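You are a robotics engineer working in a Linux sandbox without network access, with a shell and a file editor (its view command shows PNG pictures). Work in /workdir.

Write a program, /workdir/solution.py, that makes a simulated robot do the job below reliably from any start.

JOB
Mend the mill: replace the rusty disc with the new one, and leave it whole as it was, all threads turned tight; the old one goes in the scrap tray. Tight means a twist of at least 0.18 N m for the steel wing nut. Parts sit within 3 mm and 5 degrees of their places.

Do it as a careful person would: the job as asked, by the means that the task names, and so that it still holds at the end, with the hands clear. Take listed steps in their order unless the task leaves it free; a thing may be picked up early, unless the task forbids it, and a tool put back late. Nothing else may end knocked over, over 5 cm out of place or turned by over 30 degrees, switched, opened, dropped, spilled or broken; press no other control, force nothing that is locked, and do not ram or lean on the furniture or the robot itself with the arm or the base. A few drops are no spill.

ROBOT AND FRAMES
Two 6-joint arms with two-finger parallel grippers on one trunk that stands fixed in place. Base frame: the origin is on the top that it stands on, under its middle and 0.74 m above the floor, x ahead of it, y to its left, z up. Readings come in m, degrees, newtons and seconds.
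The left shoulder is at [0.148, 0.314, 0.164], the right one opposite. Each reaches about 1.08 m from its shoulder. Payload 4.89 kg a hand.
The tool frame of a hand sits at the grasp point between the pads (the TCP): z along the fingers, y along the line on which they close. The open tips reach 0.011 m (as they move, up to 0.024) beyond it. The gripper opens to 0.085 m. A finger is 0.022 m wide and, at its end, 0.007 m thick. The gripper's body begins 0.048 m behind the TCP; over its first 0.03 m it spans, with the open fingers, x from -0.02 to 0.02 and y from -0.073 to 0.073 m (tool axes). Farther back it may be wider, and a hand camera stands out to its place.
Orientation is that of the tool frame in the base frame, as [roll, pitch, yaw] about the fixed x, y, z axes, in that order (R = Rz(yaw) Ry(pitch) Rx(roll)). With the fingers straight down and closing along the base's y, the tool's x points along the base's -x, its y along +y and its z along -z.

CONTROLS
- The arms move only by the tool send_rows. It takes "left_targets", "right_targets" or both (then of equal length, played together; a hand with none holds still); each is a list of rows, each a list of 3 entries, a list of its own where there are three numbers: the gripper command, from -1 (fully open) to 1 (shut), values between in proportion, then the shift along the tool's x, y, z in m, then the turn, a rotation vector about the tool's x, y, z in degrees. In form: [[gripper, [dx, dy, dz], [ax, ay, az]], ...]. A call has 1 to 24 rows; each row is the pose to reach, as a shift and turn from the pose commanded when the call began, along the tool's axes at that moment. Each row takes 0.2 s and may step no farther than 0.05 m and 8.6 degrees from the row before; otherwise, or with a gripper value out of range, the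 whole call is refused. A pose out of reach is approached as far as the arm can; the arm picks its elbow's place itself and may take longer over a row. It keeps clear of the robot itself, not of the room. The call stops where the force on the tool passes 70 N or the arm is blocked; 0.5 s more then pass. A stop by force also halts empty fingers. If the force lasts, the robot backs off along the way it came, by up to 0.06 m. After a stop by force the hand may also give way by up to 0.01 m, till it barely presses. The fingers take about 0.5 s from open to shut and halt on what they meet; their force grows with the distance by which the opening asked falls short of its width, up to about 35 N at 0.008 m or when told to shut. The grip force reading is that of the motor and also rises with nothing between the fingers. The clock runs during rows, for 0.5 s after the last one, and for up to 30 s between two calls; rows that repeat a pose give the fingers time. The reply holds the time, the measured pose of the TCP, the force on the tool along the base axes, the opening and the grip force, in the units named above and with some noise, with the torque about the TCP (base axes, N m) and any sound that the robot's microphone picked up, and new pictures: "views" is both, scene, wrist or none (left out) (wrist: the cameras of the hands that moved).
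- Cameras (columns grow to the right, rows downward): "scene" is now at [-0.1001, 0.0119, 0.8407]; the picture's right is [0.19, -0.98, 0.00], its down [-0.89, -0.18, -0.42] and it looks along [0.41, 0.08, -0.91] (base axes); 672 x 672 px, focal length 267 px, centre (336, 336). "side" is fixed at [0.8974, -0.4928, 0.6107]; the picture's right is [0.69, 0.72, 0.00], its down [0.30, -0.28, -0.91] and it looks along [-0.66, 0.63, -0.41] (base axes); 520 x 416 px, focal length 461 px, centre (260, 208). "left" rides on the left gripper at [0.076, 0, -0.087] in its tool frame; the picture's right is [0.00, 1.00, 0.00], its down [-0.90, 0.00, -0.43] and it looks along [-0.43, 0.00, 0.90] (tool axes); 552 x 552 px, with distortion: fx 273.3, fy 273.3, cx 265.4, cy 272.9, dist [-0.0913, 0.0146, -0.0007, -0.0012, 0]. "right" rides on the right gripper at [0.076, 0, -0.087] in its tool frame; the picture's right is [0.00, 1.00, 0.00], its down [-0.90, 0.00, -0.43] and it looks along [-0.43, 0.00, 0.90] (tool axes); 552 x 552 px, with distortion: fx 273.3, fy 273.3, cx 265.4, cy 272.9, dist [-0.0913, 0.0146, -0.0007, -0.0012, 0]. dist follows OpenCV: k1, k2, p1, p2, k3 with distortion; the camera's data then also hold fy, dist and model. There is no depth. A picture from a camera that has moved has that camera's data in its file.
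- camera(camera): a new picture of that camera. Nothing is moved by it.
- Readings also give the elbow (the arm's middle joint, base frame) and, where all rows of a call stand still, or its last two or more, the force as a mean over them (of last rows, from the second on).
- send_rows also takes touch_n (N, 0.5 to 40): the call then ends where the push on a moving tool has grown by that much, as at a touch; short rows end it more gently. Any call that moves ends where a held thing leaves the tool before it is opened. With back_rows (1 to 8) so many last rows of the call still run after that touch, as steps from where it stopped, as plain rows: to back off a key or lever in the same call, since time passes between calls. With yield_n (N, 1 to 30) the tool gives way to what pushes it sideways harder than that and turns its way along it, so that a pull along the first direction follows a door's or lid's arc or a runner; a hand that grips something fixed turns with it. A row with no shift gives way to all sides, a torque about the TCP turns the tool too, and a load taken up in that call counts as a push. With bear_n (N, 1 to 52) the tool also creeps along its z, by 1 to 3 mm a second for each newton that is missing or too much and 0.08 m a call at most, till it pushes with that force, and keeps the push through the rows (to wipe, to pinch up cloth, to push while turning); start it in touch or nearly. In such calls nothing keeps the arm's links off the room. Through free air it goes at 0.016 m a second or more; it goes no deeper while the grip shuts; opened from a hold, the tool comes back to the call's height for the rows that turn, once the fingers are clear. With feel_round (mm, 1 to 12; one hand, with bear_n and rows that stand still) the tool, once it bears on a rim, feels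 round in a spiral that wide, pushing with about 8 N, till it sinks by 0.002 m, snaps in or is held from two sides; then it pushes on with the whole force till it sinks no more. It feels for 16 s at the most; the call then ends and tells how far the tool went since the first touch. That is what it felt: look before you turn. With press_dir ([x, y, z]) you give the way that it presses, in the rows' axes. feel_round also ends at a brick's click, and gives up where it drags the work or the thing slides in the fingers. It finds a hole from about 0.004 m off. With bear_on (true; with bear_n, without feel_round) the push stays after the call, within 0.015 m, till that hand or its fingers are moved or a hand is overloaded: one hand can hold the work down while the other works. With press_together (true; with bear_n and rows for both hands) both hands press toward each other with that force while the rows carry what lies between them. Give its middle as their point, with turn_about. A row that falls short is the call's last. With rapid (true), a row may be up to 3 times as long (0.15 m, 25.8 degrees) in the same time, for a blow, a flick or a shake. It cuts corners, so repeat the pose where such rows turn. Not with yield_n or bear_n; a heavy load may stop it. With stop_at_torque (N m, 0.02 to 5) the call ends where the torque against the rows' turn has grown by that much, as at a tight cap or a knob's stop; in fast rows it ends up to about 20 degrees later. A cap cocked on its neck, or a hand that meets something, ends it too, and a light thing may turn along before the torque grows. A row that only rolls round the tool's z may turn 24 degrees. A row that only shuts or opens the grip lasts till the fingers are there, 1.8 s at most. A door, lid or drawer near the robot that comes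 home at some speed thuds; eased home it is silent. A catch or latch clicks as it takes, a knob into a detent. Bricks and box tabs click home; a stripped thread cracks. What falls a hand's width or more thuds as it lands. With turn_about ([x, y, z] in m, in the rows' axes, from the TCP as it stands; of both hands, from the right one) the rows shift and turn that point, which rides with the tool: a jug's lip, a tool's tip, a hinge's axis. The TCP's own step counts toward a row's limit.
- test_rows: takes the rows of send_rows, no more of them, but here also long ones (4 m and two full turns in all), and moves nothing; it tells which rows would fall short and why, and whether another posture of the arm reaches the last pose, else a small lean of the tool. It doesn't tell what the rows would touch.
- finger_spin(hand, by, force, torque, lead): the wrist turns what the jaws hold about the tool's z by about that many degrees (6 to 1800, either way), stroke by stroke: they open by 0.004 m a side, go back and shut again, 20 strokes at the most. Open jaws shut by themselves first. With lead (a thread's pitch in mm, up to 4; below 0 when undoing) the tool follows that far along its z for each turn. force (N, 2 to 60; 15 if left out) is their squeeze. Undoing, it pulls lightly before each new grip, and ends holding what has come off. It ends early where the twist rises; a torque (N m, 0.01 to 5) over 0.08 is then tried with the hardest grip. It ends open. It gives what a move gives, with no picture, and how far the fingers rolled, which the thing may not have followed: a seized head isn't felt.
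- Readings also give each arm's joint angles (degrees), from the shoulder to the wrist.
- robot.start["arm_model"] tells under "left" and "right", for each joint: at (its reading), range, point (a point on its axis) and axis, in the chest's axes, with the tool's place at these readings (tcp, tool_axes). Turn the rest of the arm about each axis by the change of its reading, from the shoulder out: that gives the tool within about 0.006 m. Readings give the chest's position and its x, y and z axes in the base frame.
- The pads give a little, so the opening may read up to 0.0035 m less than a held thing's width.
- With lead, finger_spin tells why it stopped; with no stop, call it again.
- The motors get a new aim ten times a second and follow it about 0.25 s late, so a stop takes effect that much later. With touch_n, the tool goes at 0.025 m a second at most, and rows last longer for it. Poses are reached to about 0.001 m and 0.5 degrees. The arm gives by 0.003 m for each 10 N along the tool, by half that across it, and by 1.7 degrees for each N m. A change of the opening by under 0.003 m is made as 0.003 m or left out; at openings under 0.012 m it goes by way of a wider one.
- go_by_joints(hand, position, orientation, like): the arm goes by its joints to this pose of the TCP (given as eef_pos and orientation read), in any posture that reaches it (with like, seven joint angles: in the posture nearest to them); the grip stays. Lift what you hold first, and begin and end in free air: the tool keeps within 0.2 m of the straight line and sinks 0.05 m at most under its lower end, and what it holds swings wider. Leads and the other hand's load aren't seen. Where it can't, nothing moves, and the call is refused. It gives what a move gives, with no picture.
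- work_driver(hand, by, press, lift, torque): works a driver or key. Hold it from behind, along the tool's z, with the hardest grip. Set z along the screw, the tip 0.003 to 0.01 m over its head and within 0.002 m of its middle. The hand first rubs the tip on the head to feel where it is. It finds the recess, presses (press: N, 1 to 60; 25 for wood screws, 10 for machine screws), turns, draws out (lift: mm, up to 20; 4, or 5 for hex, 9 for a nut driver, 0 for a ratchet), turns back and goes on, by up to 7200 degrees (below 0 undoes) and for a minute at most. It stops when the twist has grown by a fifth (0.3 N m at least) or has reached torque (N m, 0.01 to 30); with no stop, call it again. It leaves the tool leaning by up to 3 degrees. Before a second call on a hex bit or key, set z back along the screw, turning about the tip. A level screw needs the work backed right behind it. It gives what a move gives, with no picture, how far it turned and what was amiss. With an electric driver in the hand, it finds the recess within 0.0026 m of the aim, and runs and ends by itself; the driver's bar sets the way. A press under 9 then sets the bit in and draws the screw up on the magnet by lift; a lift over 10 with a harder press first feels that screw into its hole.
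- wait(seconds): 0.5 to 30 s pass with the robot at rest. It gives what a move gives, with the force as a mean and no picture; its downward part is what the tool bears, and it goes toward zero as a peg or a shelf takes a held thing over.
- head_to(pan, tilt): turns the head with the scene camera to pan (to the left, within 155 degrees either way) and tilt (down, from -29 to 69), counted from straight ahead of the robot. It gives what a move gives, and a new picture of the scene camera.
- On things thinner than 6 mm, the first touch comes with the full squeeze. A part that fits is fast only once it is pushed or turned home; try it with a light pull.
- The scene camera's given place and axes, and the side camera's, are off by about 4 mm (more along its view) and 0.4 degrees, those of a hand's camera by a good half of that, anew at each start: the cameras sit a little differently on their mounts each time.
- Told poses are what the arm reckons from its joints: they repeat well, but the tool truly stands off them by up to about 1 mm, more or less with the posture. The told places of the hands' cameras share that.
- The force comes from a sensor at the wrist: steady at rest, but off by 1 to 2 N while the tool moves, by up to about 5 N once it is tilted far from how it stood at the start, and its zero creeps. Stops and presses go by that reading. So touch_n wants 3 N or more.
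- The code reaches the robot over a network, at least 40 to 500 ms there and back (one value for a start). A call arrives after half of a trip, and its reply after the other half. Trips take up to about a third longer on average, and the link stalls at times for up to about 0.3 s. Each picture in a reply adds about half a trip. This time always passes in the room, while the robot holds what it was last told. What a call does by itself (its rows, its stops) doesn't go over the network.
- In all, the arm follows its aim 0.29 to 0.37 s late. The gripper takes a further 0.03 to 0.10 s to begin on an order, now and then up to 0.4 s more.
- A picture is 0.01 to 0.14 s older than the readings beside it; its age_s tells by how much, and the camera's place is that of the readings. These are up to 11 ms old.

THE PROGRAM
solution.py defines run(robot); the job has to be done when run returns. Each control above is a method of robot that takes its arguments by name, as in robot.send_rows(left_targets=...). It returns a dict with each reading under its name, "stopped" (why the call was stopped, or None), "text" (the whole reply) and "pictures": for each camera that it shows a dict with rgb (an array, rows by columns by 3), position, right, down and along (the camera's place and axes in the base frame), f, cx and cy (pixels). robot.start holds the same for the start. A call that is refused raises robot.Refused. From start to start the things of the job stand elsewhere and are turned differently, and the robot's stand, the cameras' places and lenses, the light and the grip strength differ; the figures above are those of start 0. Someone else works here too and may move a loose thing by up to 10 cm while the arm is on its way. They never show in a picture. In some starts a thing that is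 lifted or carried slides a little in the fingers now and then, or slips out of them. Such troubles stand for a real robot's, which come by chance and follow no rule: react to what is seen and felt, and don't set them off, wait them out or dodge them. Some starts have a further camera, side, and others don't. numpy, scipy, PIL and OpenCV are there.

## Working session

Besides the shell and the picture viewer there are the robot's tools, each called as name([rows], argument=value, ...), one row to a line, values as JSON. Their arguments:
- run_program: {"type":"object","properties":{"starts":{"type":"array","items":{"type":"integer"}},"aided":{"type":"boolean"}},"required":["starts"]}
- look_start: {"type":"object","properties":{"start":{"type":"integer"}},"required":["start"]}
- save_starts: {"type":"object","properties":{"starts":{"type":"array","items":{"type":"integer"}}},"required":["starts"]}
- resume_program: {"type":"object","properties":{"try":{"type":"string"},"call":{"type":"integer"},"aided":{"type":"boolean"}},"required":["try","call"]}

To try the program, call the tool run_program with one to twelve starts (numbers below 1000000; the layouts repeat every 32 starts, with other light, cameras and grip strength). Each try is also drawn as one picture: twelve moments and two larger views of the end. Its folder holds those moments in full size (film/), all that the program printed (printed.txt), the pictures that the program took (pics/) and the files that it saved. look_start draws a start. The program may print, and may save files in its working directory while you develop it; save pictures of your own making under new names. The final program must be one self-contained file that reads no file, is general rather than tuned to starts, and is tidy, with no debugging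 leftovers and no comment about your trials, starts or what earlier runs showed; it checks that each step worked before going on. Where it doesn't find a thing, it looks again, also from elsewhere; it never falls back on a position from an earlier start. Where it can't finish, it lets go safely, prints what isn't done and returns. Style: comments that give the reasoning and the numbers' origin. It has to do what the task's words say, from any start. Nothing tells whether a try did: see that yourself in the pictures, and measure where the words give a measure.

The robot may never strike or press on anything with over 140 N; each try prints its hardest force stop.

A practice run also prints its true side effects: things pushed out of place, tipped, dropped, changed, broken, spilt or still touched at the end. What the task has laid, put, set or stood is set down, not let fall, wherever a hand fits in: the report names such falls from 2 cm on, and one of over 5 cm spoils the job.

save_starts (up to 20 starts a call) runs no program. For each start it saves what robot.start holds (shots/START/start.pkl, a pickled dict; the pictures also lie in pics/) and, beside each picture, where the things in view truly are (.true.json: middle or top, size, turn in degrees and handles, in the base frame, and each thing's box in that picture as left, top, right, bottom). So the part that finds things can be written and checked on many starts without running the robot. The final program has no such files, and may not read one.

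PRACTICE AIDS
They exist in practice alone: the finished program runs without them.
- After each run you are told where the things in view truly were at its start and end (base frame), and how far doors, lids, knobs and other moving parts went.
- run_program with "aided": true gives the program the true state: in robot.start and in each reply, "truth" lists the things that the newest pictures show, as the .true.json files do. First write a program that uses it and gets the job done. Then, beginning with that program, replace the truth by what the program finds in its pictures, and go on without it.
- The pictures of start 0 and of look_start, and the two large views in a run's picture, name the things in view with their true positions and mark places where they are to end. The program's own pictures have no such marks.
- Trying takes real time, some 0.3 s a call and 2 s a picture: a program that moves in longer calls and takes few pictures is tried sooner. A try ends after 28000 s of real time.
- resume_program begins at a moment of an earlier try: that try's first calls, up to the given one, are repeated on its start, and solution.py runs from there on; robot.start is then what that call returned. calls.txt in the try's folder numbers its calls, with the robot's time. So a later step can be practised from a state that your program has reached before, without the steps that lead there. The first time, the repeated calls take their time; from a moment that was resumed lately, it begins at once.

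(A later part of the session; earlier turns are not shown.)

```bash
cd /workdir; ls; wc -l src/*.py
```

```text
__pycache__
build.sh
cy.py
dm.py
dz.py
dz2.py
dz3.py
e1.py
e10.py
e11.py
e12.py
e13.py
e14.py
e15.py
e2.py
e3.py
e4.py
e5.py
e6.py
e7.py
e8.py
e9.py
ed.py
fd.py
fe.py
fs.py
h.py
hp.py
kin.py
last.sh
lg.sh
lib0.py
m.py
mkres.py
mock.py
mont.py
nat.py
nutdata.py
old
pics
pk.py
rc.py
rmap.py
runs
sh.py
sh2.py
shots
solution.py
src
start0
t.py
t_fit.py
t_fit2.py
t_fit3.py
t_kin.py
t_pawl.py
t_pawl2.py
t_plan.py
t_why.py
tab.py
v
v0.py
v1.py
v10.py
v11.py
v12.py
v13.py
v14.py
v15.py
v16.py
v17.py
v18.py
v19.py
v2.py
v3.py
v4.py
v5.py
v6.py
v7.py
v8.py
v9.py
vis.py
w1.py
x_blk.py
x_drop.py
x_gap.py
x_log.py
x_mock.py
x_p2.py
x_probe.py
x_res.py
x_run.py
x_t2.py
x_test.py
x_truth.py
   131 src/1_base.py
   303 src/2_arm.py
   232 src/3_hand.py
   244 src/4_see.py
   224 src/5_world.py
   309 src/6_eyes.py
   623 src/7_job.py
  2066 total
```

```bash
cd /workdir; cat src/7_job.py
```

```text
# ---------------------------------------------------------------- handling parts

LIFT = 0.01                   # a part is raised this far before it is drawn away
PAD_CORNERS = [(x, 0, tip_reach(0.035)) for x in (-0.011, 0.011)]


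def backed(tool, by=0.04):
    return tool @ shift(z=-by)


def raised(tool, by):
    return shift(z=by) @ tool


def pinch_way(tool):
    return [backed(tool), tool, backed(raised(tool, LIFT), 0.02)]


class Handler:
    """Takes parts, sets them down, and gets them back when they have slipped or been moved."""

    def __init__(self, robot):
        self.link = Link(robot)
        self.eyes = Eyes(self.link)
        self.holds = {}                                # part -> its side hold, in which it goes on and off the mill
        self.held = None                               # name, kind and hold of what was pinched last
        self.nooks = []                                # places from which a part had to be shoved

    @property
    def hand(self):
        return self.eyes.hand

    def reach(self, tool, opening, name, by=0.04, hand=None):
        """Bring the fingers to something, along their length."""
        hand = hand or self.hand
        hand.travel(backed(tool, by), opening)
        if hand.line(tool, 0.01, touch_n=8):
            hand.line(backed(tool, by))
            raise Trouble(f"the fingers met something on their way to the {name}")

    def clasp(self, name, gauge):
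        """Shut the fingers on something that thick (None: any), and let the arm follow it sideways."""
        hand, opening = self.hand, self.hand.opening
        try:
            hand.grip(0)
            if hand.width < 2.5 * MM or (gauge and abs(hand.width - gauge) > 0.002 + gauge / 10):
                raise Trouble(f"the fingers missed the {name}")
        except Trouble:
            self.let_go(opening)
            raise
        hand.line(hand.aim @ shift(y=(inverse(hand.aim) @ hand.pose)[1, 3]))

    def let_go(self, opening):
        self.held = self.hand.load = None
        self.hand.grip(opening)
        self.hand.line(backed(self.hand.aim))

    def take(self, name, kind, frame, hold, opening, gauge, sink=0):
        self.reach(frame @ hold, opening, name)
        if sink:
            self.hand.move(-sink * Z)
        self.clasp(name, gauge)
        self.held, self.hand.load = (name, kind, hold), kind.load(hold)

    def pick_up(self, name, *how):
        self.take(name, *how)
        self.link.forget(name)
        self.hand.move(LIFT * Z, 0.005)

    def place(self, name):
        return (self.link.frame(name) if name in self.link.shapes else self.hand.pose)[:3, 3]

    def spots(self, name, insets, berth):
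        """Frames on the bare bench, x towards its front edge, each with the room round it.

        The one where the part is now has had its chance.
        """
        points = carry(self.eyes.bench, block(np.negative(insets), np.arange(-0.5, 0.505, 0.01), [0]))
        return [(pose(point, self.eyes.bench[:3, :3]), gap)
                for point, gap in zip(points, self.link.elbow_room(points, [name]))
                if gap > berth and not self.eyes.in_tray(point) and norm(point - self.place(name)) > 0.018]

    def edge_goals(self, name, kind):
        """Pairs of frame and cost where a part can stand to be taken in its side hold.

        In that hold the camera is below the bench's top, so it has to hang beyond the edge, which
        allows 90 mm at most. Spots are filled from the robot's middle outwards.
        """
        frames = [spot @ turn(Z, yaw) for spot, _ in self.spots(name, (0.09, 0.075, 0.06), kind.radius + 0.015)
                  for yaw in (0, -15, 15, -30, 30)]
        gaps = self.hand.gaps([self.side_way(name, frame) for frame in frames], kind.opening, [name])
        goals = [(frame, 0.03 * abs(frame[1, 3]) + 0.1 * (inverse(self.eyes.bench) @ frame)[0, 3] - min(gap, 0.012))
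                 for frame, gap in zip(frames, gaps) if gap > 0.003]
        goals.sort(key=lambda goal: goal[1])
        return goals[:60] + goals[60::7]

    def open_goals(self, name, kind, attitude=np.eye(4)):
        """The same for spots with room all round, where a part is turned any way about the upright."""
        attitude = inverse(kind.ground(attitude)) @ attitude
        spots = [(spot, 0.03 * norm(spot[:3, 3] - self.place(name)) + 0.02 * abs(spot[1, 3]) - 0.2 * min(gap, 0.12))
                 for spot, gap in self.spots(name, (0.08, 0.14, 0.2, 0.26, 0.32), kind.radius + 0.03)[::4]]
        return [(spot @ turn(Z, yaw) @ attitude, cost)
                for spot, cost in sorted(spots, key=lambda spot: spot[1])[:30] for yaw in range(0, 360, 30)]

    def handy(self, name, goals, pinch):
        """Those of some goals where the part could be taken by several of some pinches."""
        holds = [hold for hold, _ in sorted(pinch.holds, key=lambda entry: entry[1])[:12]]
        gaps = self.hand.gaps([pinch_way(goal @ hold) for goal, _ in goals for hold in holds], pinch.opening, [name])
        counts = (gaps.reshape(len(goals), len(holds)) > 0).sum(1)
        return [(goal, cost - 0.001 * count) for (goal, cost), count in zip(goals, counts) if count > 1]

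    def side_way(self, name, frame):
        tool = frame @ self.holds[name]
        return [backed(tool), tool, raised(tool, 0.03)]

    def landing(self, name, kind, hold, opening, goals, tips=(0, 10, 20, 30)):
        """The best of some goals for a part held so: its frame, the tool's pose and the opening.

        Where the hand can't get low enough, the part is set on its edge and settles by itself. A
        pad's corner may be the first to touch, if by no more than 3 mm.
        """
        tools = {tip: kind.tipped(hold, tip) @ hold for tip in tips}
        drops = {tip: max(-carry(tool, PAD_CORNERS)[:, 2].min(), 0) for tip, tool in tools.items()}

        def way(frame, tip, _):
            tool = raised(frame @ tools[tip], drops[tip] + 0.002)
            return [raised(tool, 0.033), tool, backed(tool)]
        options = [(frame, tip, cost) for frame, cost in goals for tip in tips if drops[tip] < 0.003]
        frame, tip, _ = self.hand.best(options, way, lambda frame, tip, cost: cost + 0.0006 * tip + 3 * drops[tip],
                                       f"set down the {name}", width=opening, without=[name], low=True)
        return frame, raised(frame @ tools[tip], drops[tip]), opening

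    def first_landing(self, name, kind, hold, opening, goals):
        """A landing at one of some goals, or else on the open bench: standing, or as the hand has it now."""
        with suppress(NoRoom):
            return self.landing(name, kind, hold, opening, goals)
        with suppress(NoRoom):
            return self.landing(name, kind, hold, opening, self.open_goals(name, kind))
        return self.landing(name, kind, hold, opening, self.open_goals(name, kind, self.hand.pose @ inverse(hold)), [0])

    def set_down(self, frame, tool, opening):
        """Carry what is held to a landing and lower it until it is felt to stand."""
        hand, (name, kind, _) = self.hand, self.held
        hand.travel(raised(tool, 0.035))
        felt = (hand.line(raised(tool, 0.006), 3 * MM, touch_n=5)
                or hand.line(raised(tool, -0.02), 0.8 * MM, touch_n=3.5))
        if not felt or hand.pose[2, 3] > tool[2, 3] + 0.02:
            hand.line(raised(tool, 0.035))
            raise Trouble(f"the {name} wasn't felt to stand")
        kind.record(self.link, name, frame)
        self.let_go(opening)

    def transfer(self, name, kind, goals):
        """Move a part from where it rests to one of some goals.

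        If no pinch serves for that, the part is brought a step nearer: stood up on the open bench,
        shifted there as it lies, or at least shoved.
        """
        hand, frame = self.hand, self.link.frame(name)
        exact, rough = pinches(kind, frame)

        def plans():
            yield exact, [(goal @ spin, cost) for goal, cost in goals for spin in kind.turns]
            yield exact, self.open_goals(name, kind)
            shifted = self.open_goals(name, kind, frame)
            yield rough, self.handy(name, shifted, exact), [0]
            yield rough, shifted, [0]
        for pinch, *where in plans():
            for hold, _ in hand.choices(pinch.holds, lambda hold, _: pinch_way(frame @ hold), lambda _, cost: cost,
                                        pinch.opening, [name], low=True):
                try:
                    landing = self.landing(name, kind, hold, pinch.opening, *where)
                except NoRoom:
                    continue
                self.pick_up(name, kind, frame, hold, pinch.opening, pinch.gauge, pinch.sink)
                hand.line(backed(hand.aim, 0.02))
                return self.set_down(*landing)
        try:
            self.shove(hand, name, kind)
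        except NoRoom:                                 # as round the arm's own foot, where only the other one reaches
            self.eyes.park(hand, hand.arm.shoulder - frame[:3, 3])
            try:
                self.shove(hand.other, name, kind)
            finally:
                self.eyes.park(hand.other)

    def shove(self, hand, name, kind):
        """Push a part towards the open bench with shut fingers. A nut that stands on edge is pushed over."""
        frame = self.link.frame(name)
        place = kind.ground(frame)[:3, 3]
        self.nooks.append(place)

        def room(push):
            places = place + np.outer((0.3, 0.6, 1), push)
            free = np.minimum(self.link.elbow_room(places, [name], (0.02, 0.11)), -self.link.over_bench(places))
            return np.minimum(free, 0.12).mean()

        def way(start, end, *_):
            return [backed(start, 0.03), start, end, backed(end, 0.03)]
        tools = [(turn(Z, heading) @ low_hold(tilt) @ turn(Z, flip), 5e-5 * tilt)
                 for heading, tilt, flip in product(range(0, 360, 20), (0, 25, 45, 65), (0, 180))]
        options = []
        for heading, length in product(range(0, 360, 30), (0.018, 0.045)):
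            ahead, left = turn(Z, heading)[:3, :2].T
            push, rear = length * ahead, ((carry(frame, kind.shape.ends) - place) @ ahead).min()
            gain = room(push)
            if (gain < min(room(0 * Z), 0.06) or norm(place + push - self.nooks[-4:]).min() < 0.012
                    or (kind is NUT and on_edge(frame) and abs(ahead @ frame[:3, 1]) < 0.8)):
                continue
            # The fingers, some 16 mm thick, start behind the part and push at its middle or a little aside of it.
            for back, aside in product((0.011, 0.023), (0, -0.007, 0.007)):
                start, end = (pose(place + aside * left + along * ahead)
                              for along in (-kind.radius - back, length + rear - 0.008))
                options += [(start @ tool, end @ tool, push, cost + abs(aside) - 0.6 * gain) for tool, cost in tools]
        gaps = hand.gaps([way(*option)[:2] for option in options], 0)      # up to there, the part is in the way too
        start, end, push, _ = hand.best([option for option, gap in zip(options, gaps) if gap > 0], way,
                                        lambda *option: option[-1], f"get at the {name}",
                                        width=0, without=[name], low=True)
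        hand.grip(0)
        self.reach(start, 0, name, 0.03, hand)
        kind.record(self.link, name, pose(push) @ frame)
        hand.line(end, 3 * MM, touch_n=10)
        hand.line(backed(hand.aim, 0.03))

    def ready(self, name, kind):
        """See to it that a part stands where its side hold can take it; gives its frame for that."""
        for _ in range(6):
            frame = self.eyes.find(name, kind)
            for frame, in self.hand.choices([(frame @ spin,) for spin in kind.turns if upright(frame)],
                                            lambda frame: self.side_way(name, frame), lambda frame: 0,
                                            kind.opening, [name], least=0.002):
                return frame
            self.transfer(name, kind, self.edge_goals(name, kind))
        raise Trouble(f"the {name} can't be stood ready")

    def free_hand(self):
        """After trouble, set down what is still held, or note where it slipped."""
        if self.held is None:
            return
        name, kind, hold = self.held
        if self.hand.load is not None:
            self.link.forget(name)
            opening = max(kind.opening, self.hand.width + 0.012)
            return self.set_down(*self.first_landing(name, kind, hold, opening, self.edge_goals(name, kind)))
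        self.held = None
        if name not in self.link.shapes:
            kind.record(self.link, name, pose((self.hand.pose @ inverse(hold))[:3, 3] * (1, 1, 0)))


# ---------------------------------------------------------------- the job
# The camera post stands right before the mill, so no hand can face a nut squarely. A hand
# from above turns it like a pawl instead: one open finger pushes the upper wing over, the other
# pushes it down and round, half a turn for each loop. The points (mm from the stud: the second
# finger's inner face across, the tips up) come from a plane contact model and leave 3 mm of
# play all round; the third number is how far from upright the wing has been pushed by then.
PAWL_WIDTH, WING_HEIGHT = 0.034, 0.0215                # the pads' middle is so far out that they clear the hub
STROKES = ([(-10.5, -14, -25), (-15, 0, -25), (-18, 5, -25), (-21, 9, -25), (-25, 10, -20),
            (-33, 12, 15), (-42, 10, 48), (-48, 7, 68), (-50, 8, 70)],
           [(-46, 11, 70), (-28, 13.5, 70), (-10, 14.5, 70), (-7, 11, 70), (-11, 2, 92),
            (-10.5, -10, 140), (-9, -17, 155)])
FIRST_FREE = (3, 2)           # the point of each stroke that can be reached straight from above
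# Open fingers give too much for the last degrees, so shut ones do those: from the side or from
# above, as the wings stand. Their pushing edge goes round the stud at 12.5 mm. Each entry gives the
# wing's angle that suits best, where that edge is from the fingers' middle, and its points.
POKES = ((10, -6.5, [(17.5, 5, -45), (10, 10.5, -25), (0, 12.5, 9), (-6.3, 10.8, 39), (-10.8, 6.3, 69),
                     (-11.7, 4.3, 79)]),
         (85, 6.5, [(-7.5, 19, 30), (-10, 6, 75), (-11.5, 0, 96), (-10.8, -6.3, 129), (-8, -10, 150)]))
TIGHT = 0.30                  # N m: well over the 0.18 asked, as the reading is good to 0.05
NUTS = {"first nut": 1, "second nut": -1}              # and the side of the shaft that each is on


def finely(rows, angles):
    """The TCP's places along some rows, 0.3 mm apart, and an angle for each."""
    places = np.array(rows)[:, :3, 3]
    lengths = np.r_[0, np.cumsum(norm(np.diff(places, axis=0)))]
    marks = np.arange(0, lengths[-1], 0.3 * MM)
    table = np.column_stack([np.interp(marks, lengths, values) for values in (*places.T, angles)])
    return table[:, :3], table[:, 3]


class Job(Handler):
< truncated lines 282-335 >
...:
        """Draw a part off its stud or shaft, where it sits so far out from its seat, and set it down."""
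        hand, hold = self.hand, self.holds[name]
        self.take(name, kind, pose(out * self.outward) @ self.seats[name], hold, kind.opening, kind.gauge)
        # The fingers have centred on it, which tells its seat better than the pictures did.
        self.seats[name] = pose(-out * self.outward) @ hand.aim @ inverse(hold)
        start, (off, clear) = hand.aim, self.way_off(kind, self.seats[name] @ hold)
        if hand.line(off, 3 * MM, touch_n=14) or hand.line(clear, 5 * MM, touch_n=10):
            if norm(hand.aim[:3, 3] - start[:3, 3]) < norm(off[:3, 3] - start[:3, 3]) - 2 * MM:
                self.let_go(kind.opening)
            raise Trouble(f"the {name} doesn't come free")
        self.link.forget(name)
        self.set_down(*landing)

    def put_on(self, name, kind, sag=0):
        """Fetch a part and push it onto its stud or shaft, as far as its seat."""
        hand, hold = self.hand, self.holds[name]
        self.pick_up(name, kind, self.ready(name, kind), hold, kind.opening, kind.gauge)
        hand.move((0.03 - LIFT) * Z)
        home = raised(self.seats[name] @ hold, sag)
        off, clear = self.way_off(kind, home)

        def short():
            return (hand.pose[:3, 3] - home[:3, 3]) @ self.outward > 0.0035
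        hand.travel(clear)
        try:
            if hand.line(off, 5 * MM, touch_n=6):
                raise Trouble(f"the {name} met something on its way in")
            kind.record(self.link, name, self.seats[name])
            hand.line(pose(-0.004 * self.outward) @ home, 1.5 * MM, touch_n=6)
            if short():
                hand.send([hand.aim] * 3, bear_n=8, feel_round=4, press_dir=(-self.outward @ hand.aim[:3, :3]).tolist())
            if short():
                raise Trouble(f"the {name} doesn't go on")
            self.let_go(kind.opening)
        finally:
            if hand.load is not None:                  # whatever went wrong, it leaves the way it came
                hand.move(self.outward * max((off[:3, 3] - hand.aim[:3, 3]) @ self.outward, 0), 3 * MM)
                hand.line(clear)

    # ---- the nuts

    def pawl(self, side, way, lean, out, points):
        """Tool poses for points of the strokes; way is 1 to undo, and the nut is so far out."""
        tool = side_hold(90, WING_HEIGHT, tip_reach(0) - tip_reach(PAWL_WIDTH))
        return [self.on_mill(side, place, lean) @ shift(up * MM, -way * (across * MM + PAWL_WIDTH / 2), 0) @ tool
                for (across, up, _), place in zip(points, np.broadcast_to(out, len(points)))]

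    def enter_pawl(self, name, way, out, wings):
        """Lower the fingers beside wings that stand at that angle.

        Gives the lean about the stud that keeps the loop best clear, and the stroke that is next.
        """
        side = NUTS[name]

        def poses(lean):
            loop = [p for place in (0, THREAD) for p in self.pawl(side, way, lean, place, STROKES[0] + STROKES[1])]
            return loop + [backed(loop[-1], 0.06)]
        lean, = self.hand.best([(lean,) for lean in range(-30, 31, 5)], poses, lambda lean: 1e-4 * abs(lean),
                               f"turn the {name}", width=PAWL_WIDTH, without=[name])
        stroke = int((way * (wings - lean) + 30) % 180 > 100)
        self.reach(self.pawl(side, way, lean, out, STROKES[stroke])[FIRST_FREE[stroke]], PAWL_WIDTH, name, 0.03)
        return lean, stroke

    def unscrew(self, name, out, wings):
        """Turn a nut off its thread and leave its wings standing as the side hold needs them."""
        hand, side = self.hand, NUTS[name]
        lean, stroke = self.enter_pawl(name, 1, out, wings)
        points = STROKES[stroke][FIRST_FREE[stroke]:] + STROKES[1 - stroke]
        if hand.send(self.pawl(side, 1, lean, out, points), touch_n=35):
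            hand.line(backed(hand.aim))
            raise Trouble(f"the {name} doesn't turn")
        loop = STROKES[stroke] + STROKES[1 - stroke]
        places = np.arange(min(out, THREAD - 0.001) + 0.0005, THREAD + 0.0001, 0.0005)
        rows = [p for place in places for p in self.pawl(side, 1, lean, place, loop)]
        # The last loop leaves the wings just short of the pinch, which so turns the nut on, not back.
        angles = [angle + 180 * (stroke and index >= len(STROKES[1])) for index, (_, _, angle) in enumerate(loop)]
        end = angles[0] + (self.lean_of(name) - lean - 10 - angles[0]) % 180
        points = [point for point, angle in zip(loop, angles) if angle <= end]
        points.append([np.interp(end, angles, values) for values in zip(*loop)])
        hand.send(rows + self.pawl(side, 1, lean, THREAD, points))
        hand.line(backed(hand.aim))

    def remove_nut(self, name):
        """Take a nut off, if it is on its stud, and stand it on the bench."""
        seen = self.eyes.on_axis(name, NUT, self.on_mill(NUTS[name], 0), 0.013)
        if seen is not None:
            landing = self.first_landing(name, NUT, self.holds[name], NUT.opening, self.edge_goals(name, NUT))
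            self.unscrew(name, max(seen[0] - 0.002, 0), seen[1])       # spare turns do no harm
            self.take_off(name, NUT, landing, max(seen[0] - THREAD, 0))

    def undo_nut(self, name):
        self.remove_nut(name)
        self.ready(name, NUT)

    def run_down(self, name, wings, done):
        """Turn a nut on, with so many strokes done, until it is felt to seat.

        Gives the wings' angle and the strokes done by then. 24 run it down its thread. Each also
        draws it inwards, in case it hangs short of the thread's beginning.
        """
        hand, side = self.hand, NUTS[name]
        lean, stroke = self.enter_pawl(name, -1, max(THREAD * (1 - done / 24), 0), wings)
        points = np.array(STROKES[stroke][FIRST_FREE[stroke]:])
        for count in range(done, 44):
            outs = THREAD * (1 - count / 24) - 0.0025 * (points[:, 2] - points[0, 2]) / 90
            rows = self.pawl(side, -1, lean, np.maximum(outs, 0), points)
            if hand.send(rows, touch_n=10):
                way, angles = finely(rows, points[:, 2])
                wings = lean - angles[np.argmin(norm(way - hand.pose[:3, 3]))] + 5     # the finger has given a little
                hand.line(backed(pose(hand.pose[:3, 3], hand.aim[:3, :3])))
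                return wings, count + 1
            stroke = 1 - stroke
            points = np.array(STROKES[stroke])
        hand.line(backed(hand.aim))
        raise Trouble(f"the {name} doesn't catch its thread")

    def press_wing(self, nut, edge, way, rest):
        """Creep on along a way until the nut is tight; False if the way ends first.

        The twist is the force at the wrist times its lever, which is taken to end at the fingers'
        pushing edge (given in the tool frame), the least that it can be. The arm gives by some
        millimetres meanwhile, so it is steered back onto the way.
        """
        hand, torque = self.hand, 0.0
        for _ in range(40):
            at = int(np.argmin(norm(way - hand.pose[:3, 3])))
            if at >= len(way) - 4:
                return False
            step = (unit(way[at + 4] - way[at]) * np.interp(torque, (0, TIGHT), (2.5 * MM, 0.8 * MM))
                    + 0.8 * (way[at] - hand.pose[:3, 3]))
            force = (hand.force(pose(step) @ hand.aim) - rest) @ nut[:3, :3]
            torque = np.cross(carry(inverse(nut) @ hand.pose, edge), force)[2]
            if torque > TIGHT or norm(force) > 50:
                break
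        return torque > TIGHT

    def poke(self, name, wings):
        """Push on a wing that stands at about that angle. Gives its new angle, or None once the nut is tight."""
        hand, side = self.hand, NUTS[name]

        def poses(lean, _, edge, points):
            nut, tool = self.on_mill(side, 0, lean), side_hold(90, WING_HEIGHT, 0)
            return [nut @ shift(up * MM, (across - edge) * MM, 0) @ tool for across, up, _ in points]

        def amiss(lean, best, *_):
            return abs((lean - wings - best + 90) % 180 - 90)
        hand.grip(0)
        lean, _, edge, points = how = hand.best(
            [(lean, *poke) for lean in range(-40, 41, 5) for poke in POKES if amiss(lean, *poke) < 45],
            lambda *how: [backed(poses(*how)[0], 0.03), *poses(*how)[:4], poses(*how)[-1]],
            lambda *how: 5e-6 * amiss(*how) ** 2 + 1e-4 * abs(how[0]),
            f"tighten the {name}", width=0, without=[name, "studs"])
        rows = poses(*how)
        self.reach(rows[0], 0, name, 0.03)
        rest, (way, angles) = hand.force(hand.aim), finely(rows, [angle for _, _, angle in points])
        tight = (hand.send(rows[1:], touch_n=5)
                 and self.press_wing(self.on_mill(side, 0), (0, -edge * MM, tip_reach(0)), way, rest))
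        at = int(np.argmin(norm(way - hand.pose[:3, 3])))
        hand.line(pose(way[max(at - 6, 0)], hand.aim[:3, :3]))
        hand.line(backed(hand.aim))
        return None if tight else lean - angles[at]

    def tighten(self, name):
        wings, strokes = self.lean_of(name), 0
        for _ in range(4):
            wings, strokes = self.run_down(name, wings, strokes)
            wings = self.poke(name, wings)
            if wings is None and strokes > 18:
                return NUT.record(self.link, name, self.on_mill(NUTS[name], 0))
            if wings is None:
                break
        raise Trouble(f"the {name} jams on its way down")

    def fit_nut(self, name):
        self.remove_nut(name)                          # a try that failed may have left it half on
        # It was pinched while it hung askew on the stud's tip, too low by its play.
        self.put_on(name, NUT, sag=0.0015)
        self.tighten(name)
        seen = self.eyes.on_axis(name, NUT, self.on_mill(NUTS[name], 0), 0.013)
        if seen is not None and seen[0] > 0.0025:
            raise Trouble(f"the {name} is tight, but not down on the yoke")

    # ---- the yoke and the discs

    def slide_yoke(self, goal):
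        """Slide the yoke along its studs by a sleeve, between the bar and the disc."""
        hand = self.hand

        def tool(side, tilt, lean, slide):
            return self.on_mill(side, slide, lean) @ side_hold(tilt, -0.024, 0.011)

        def poses(*grasp):
            first, last = tool(*grasp, self.slide), tool(*grasp, goal)
            return [backed(first), first, last, backed(last)]
        # Pushed off its middle it may wedge like a drawer; then the other sleeve is tried.
        grasp = hand.best(list(product((-1, 1), (75, 85), (-15, 0, 15))), poses,
                          lambda side, tilt, lean: 2e-4 * abs(lean) - 1e-4 * tilt + 0.01 * (side == self.last_sleeve),
                          "slide the yoke", width=0.03, without=["yoke", "studs"])
        self.reach(tool(*grasp, self.slide), 0.03, "yoke")
        self.clasp("yoke", 0.0155)
        start = hand.pose[:3, 3]
        stopped = hand.move(self.outward * ((goal or -0.008) - self.slide), 3 * MM, touch_n=16)
        self.slide += (hand.pose[:3, 3] - start) @ self.outward
        there = abs(self.slide - goal) < 0.0025 if goal else stopped and self.slide < 0.003
        self.slide, self.last_sleeve = (goal, 0) if there else (max(self.slide, 0), grasp[0])
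        self.link.record("yoke", YOKE, self.on_mill(0, self.slide), yoke_solids(self.eyes.mill, self.slide))
        self.let_go(0.03)
        if not there:
            raise Trouble("the yoke sticks on its studs")

    def remove_disc(self, name, goals):
        """Draw a disc off the shaft and set it down, at one of some goals if can be. False if it isn't on."""
        seen = self.eyes.on_axis(name, DISC, self.on_mill(0, DISC_HOME), 0.03)
        if seen is not None:
            landing = self.first_landing(name, DISC, self.holds[name], DISC.opening, goals())
            self.take_off(name, DISC, landing, seen[0] if seen[0] > 0.0025 else 0)
            self.seats["new disc"] = self.seats[name]
        return seen is not None

    def scrap_disc(self):
        def tray():
            return [(self.eyes.find("tray", TRAY) @ shift(z=TRAY_FLOOR), 0)]
        laid = self.remove_disc("rusty disc",
                                lambda: [(goal @ spin, cost) for goal, cost in tray() for spin in DISC.turns])
        for _ in range(5):
            goals = tray()
            # One that has only fallen in is lifted and laid in properly.
            if self.eyes.in_tray(carry(self.eyes.find("rusty disc", DISC), DISC.shape.middle)) and laid:
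                return
            self.transfer("rusty disc", DISC, goals)
            laid = True
        raise Trouble("the rusty disc doesn't get into the tray")

    def fit_disc(self):
        self.remove_disc("new disc", lambda: self.edge_goals("new disc", DISC))
        self.put_on("new disc", DISC)

    # ---- all of it

    def steps(self):
        return [("find the mill", self.eyes.survey),
                ("find the new disc and the tray", self.prepare),
                ("stand the new disc ready", lambda: self.ready("new disc", DISC)),
                *((f"take off the {name}", partial(self.undo_nut, name)) for name in NUTS),
                ("draw the yoke back", partial(self.slide_yoke, YOKE_OUT)),
                ("lay the rusty disc in the tray", self.scrap_disc),
                ("put the new disc on the shaft", self.fit_disc),
                ("push the yoke home", partial(self.slide_yoke, 0)),
                *((f"screw the {name} on tight", partial(self.fit_nut, name)) for name in reversed(NUTS))]

    def persist(self, step):
        """Tells whether a step got done within a few tries. Each begins by looking how things stand.

        A slip is no fault of the way that was chosen, so it counts for little.
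        """
        failures = 0
        while failures < 9:
            self.link.doubt = 0.003 * min(int(failures), 5)
            try:
                self.free_hand()
                step()
                return True
            except Trouble as trouble:
                print(f"Trouble: {trouble}.")
                failures += 0.25 if isinstance(trouble, Slip) else 1
        return False

    def stand_clear(self):
        """Leave the hand empty and above everything."""
        hand = self.hand
        if hand is None:
            return
        with suppress(Trouble):
            self.free_hand()
        with suppress(Trouble):
            if hand.load is not None:                  # no landing was found: lower it onto what is below
                hand.move(-hand.pose[2, 3] * Z, 0.004, touch_n=5)
                self.let_go(hand.width + 0.012)
            self.eyes.look(carry(self.eyes.mill, (0, 0, 0)), 0.35)


def run(robot):
    job = Job(robot)
    steps = job.steps()
    while steps and job.persist(steps[0][1]):
        del steps[0]
    job.stand_clear()
    print("Not done: " + "; ".join(what for what, _ in steps) + "." if steps else "The mill is mended.")
```

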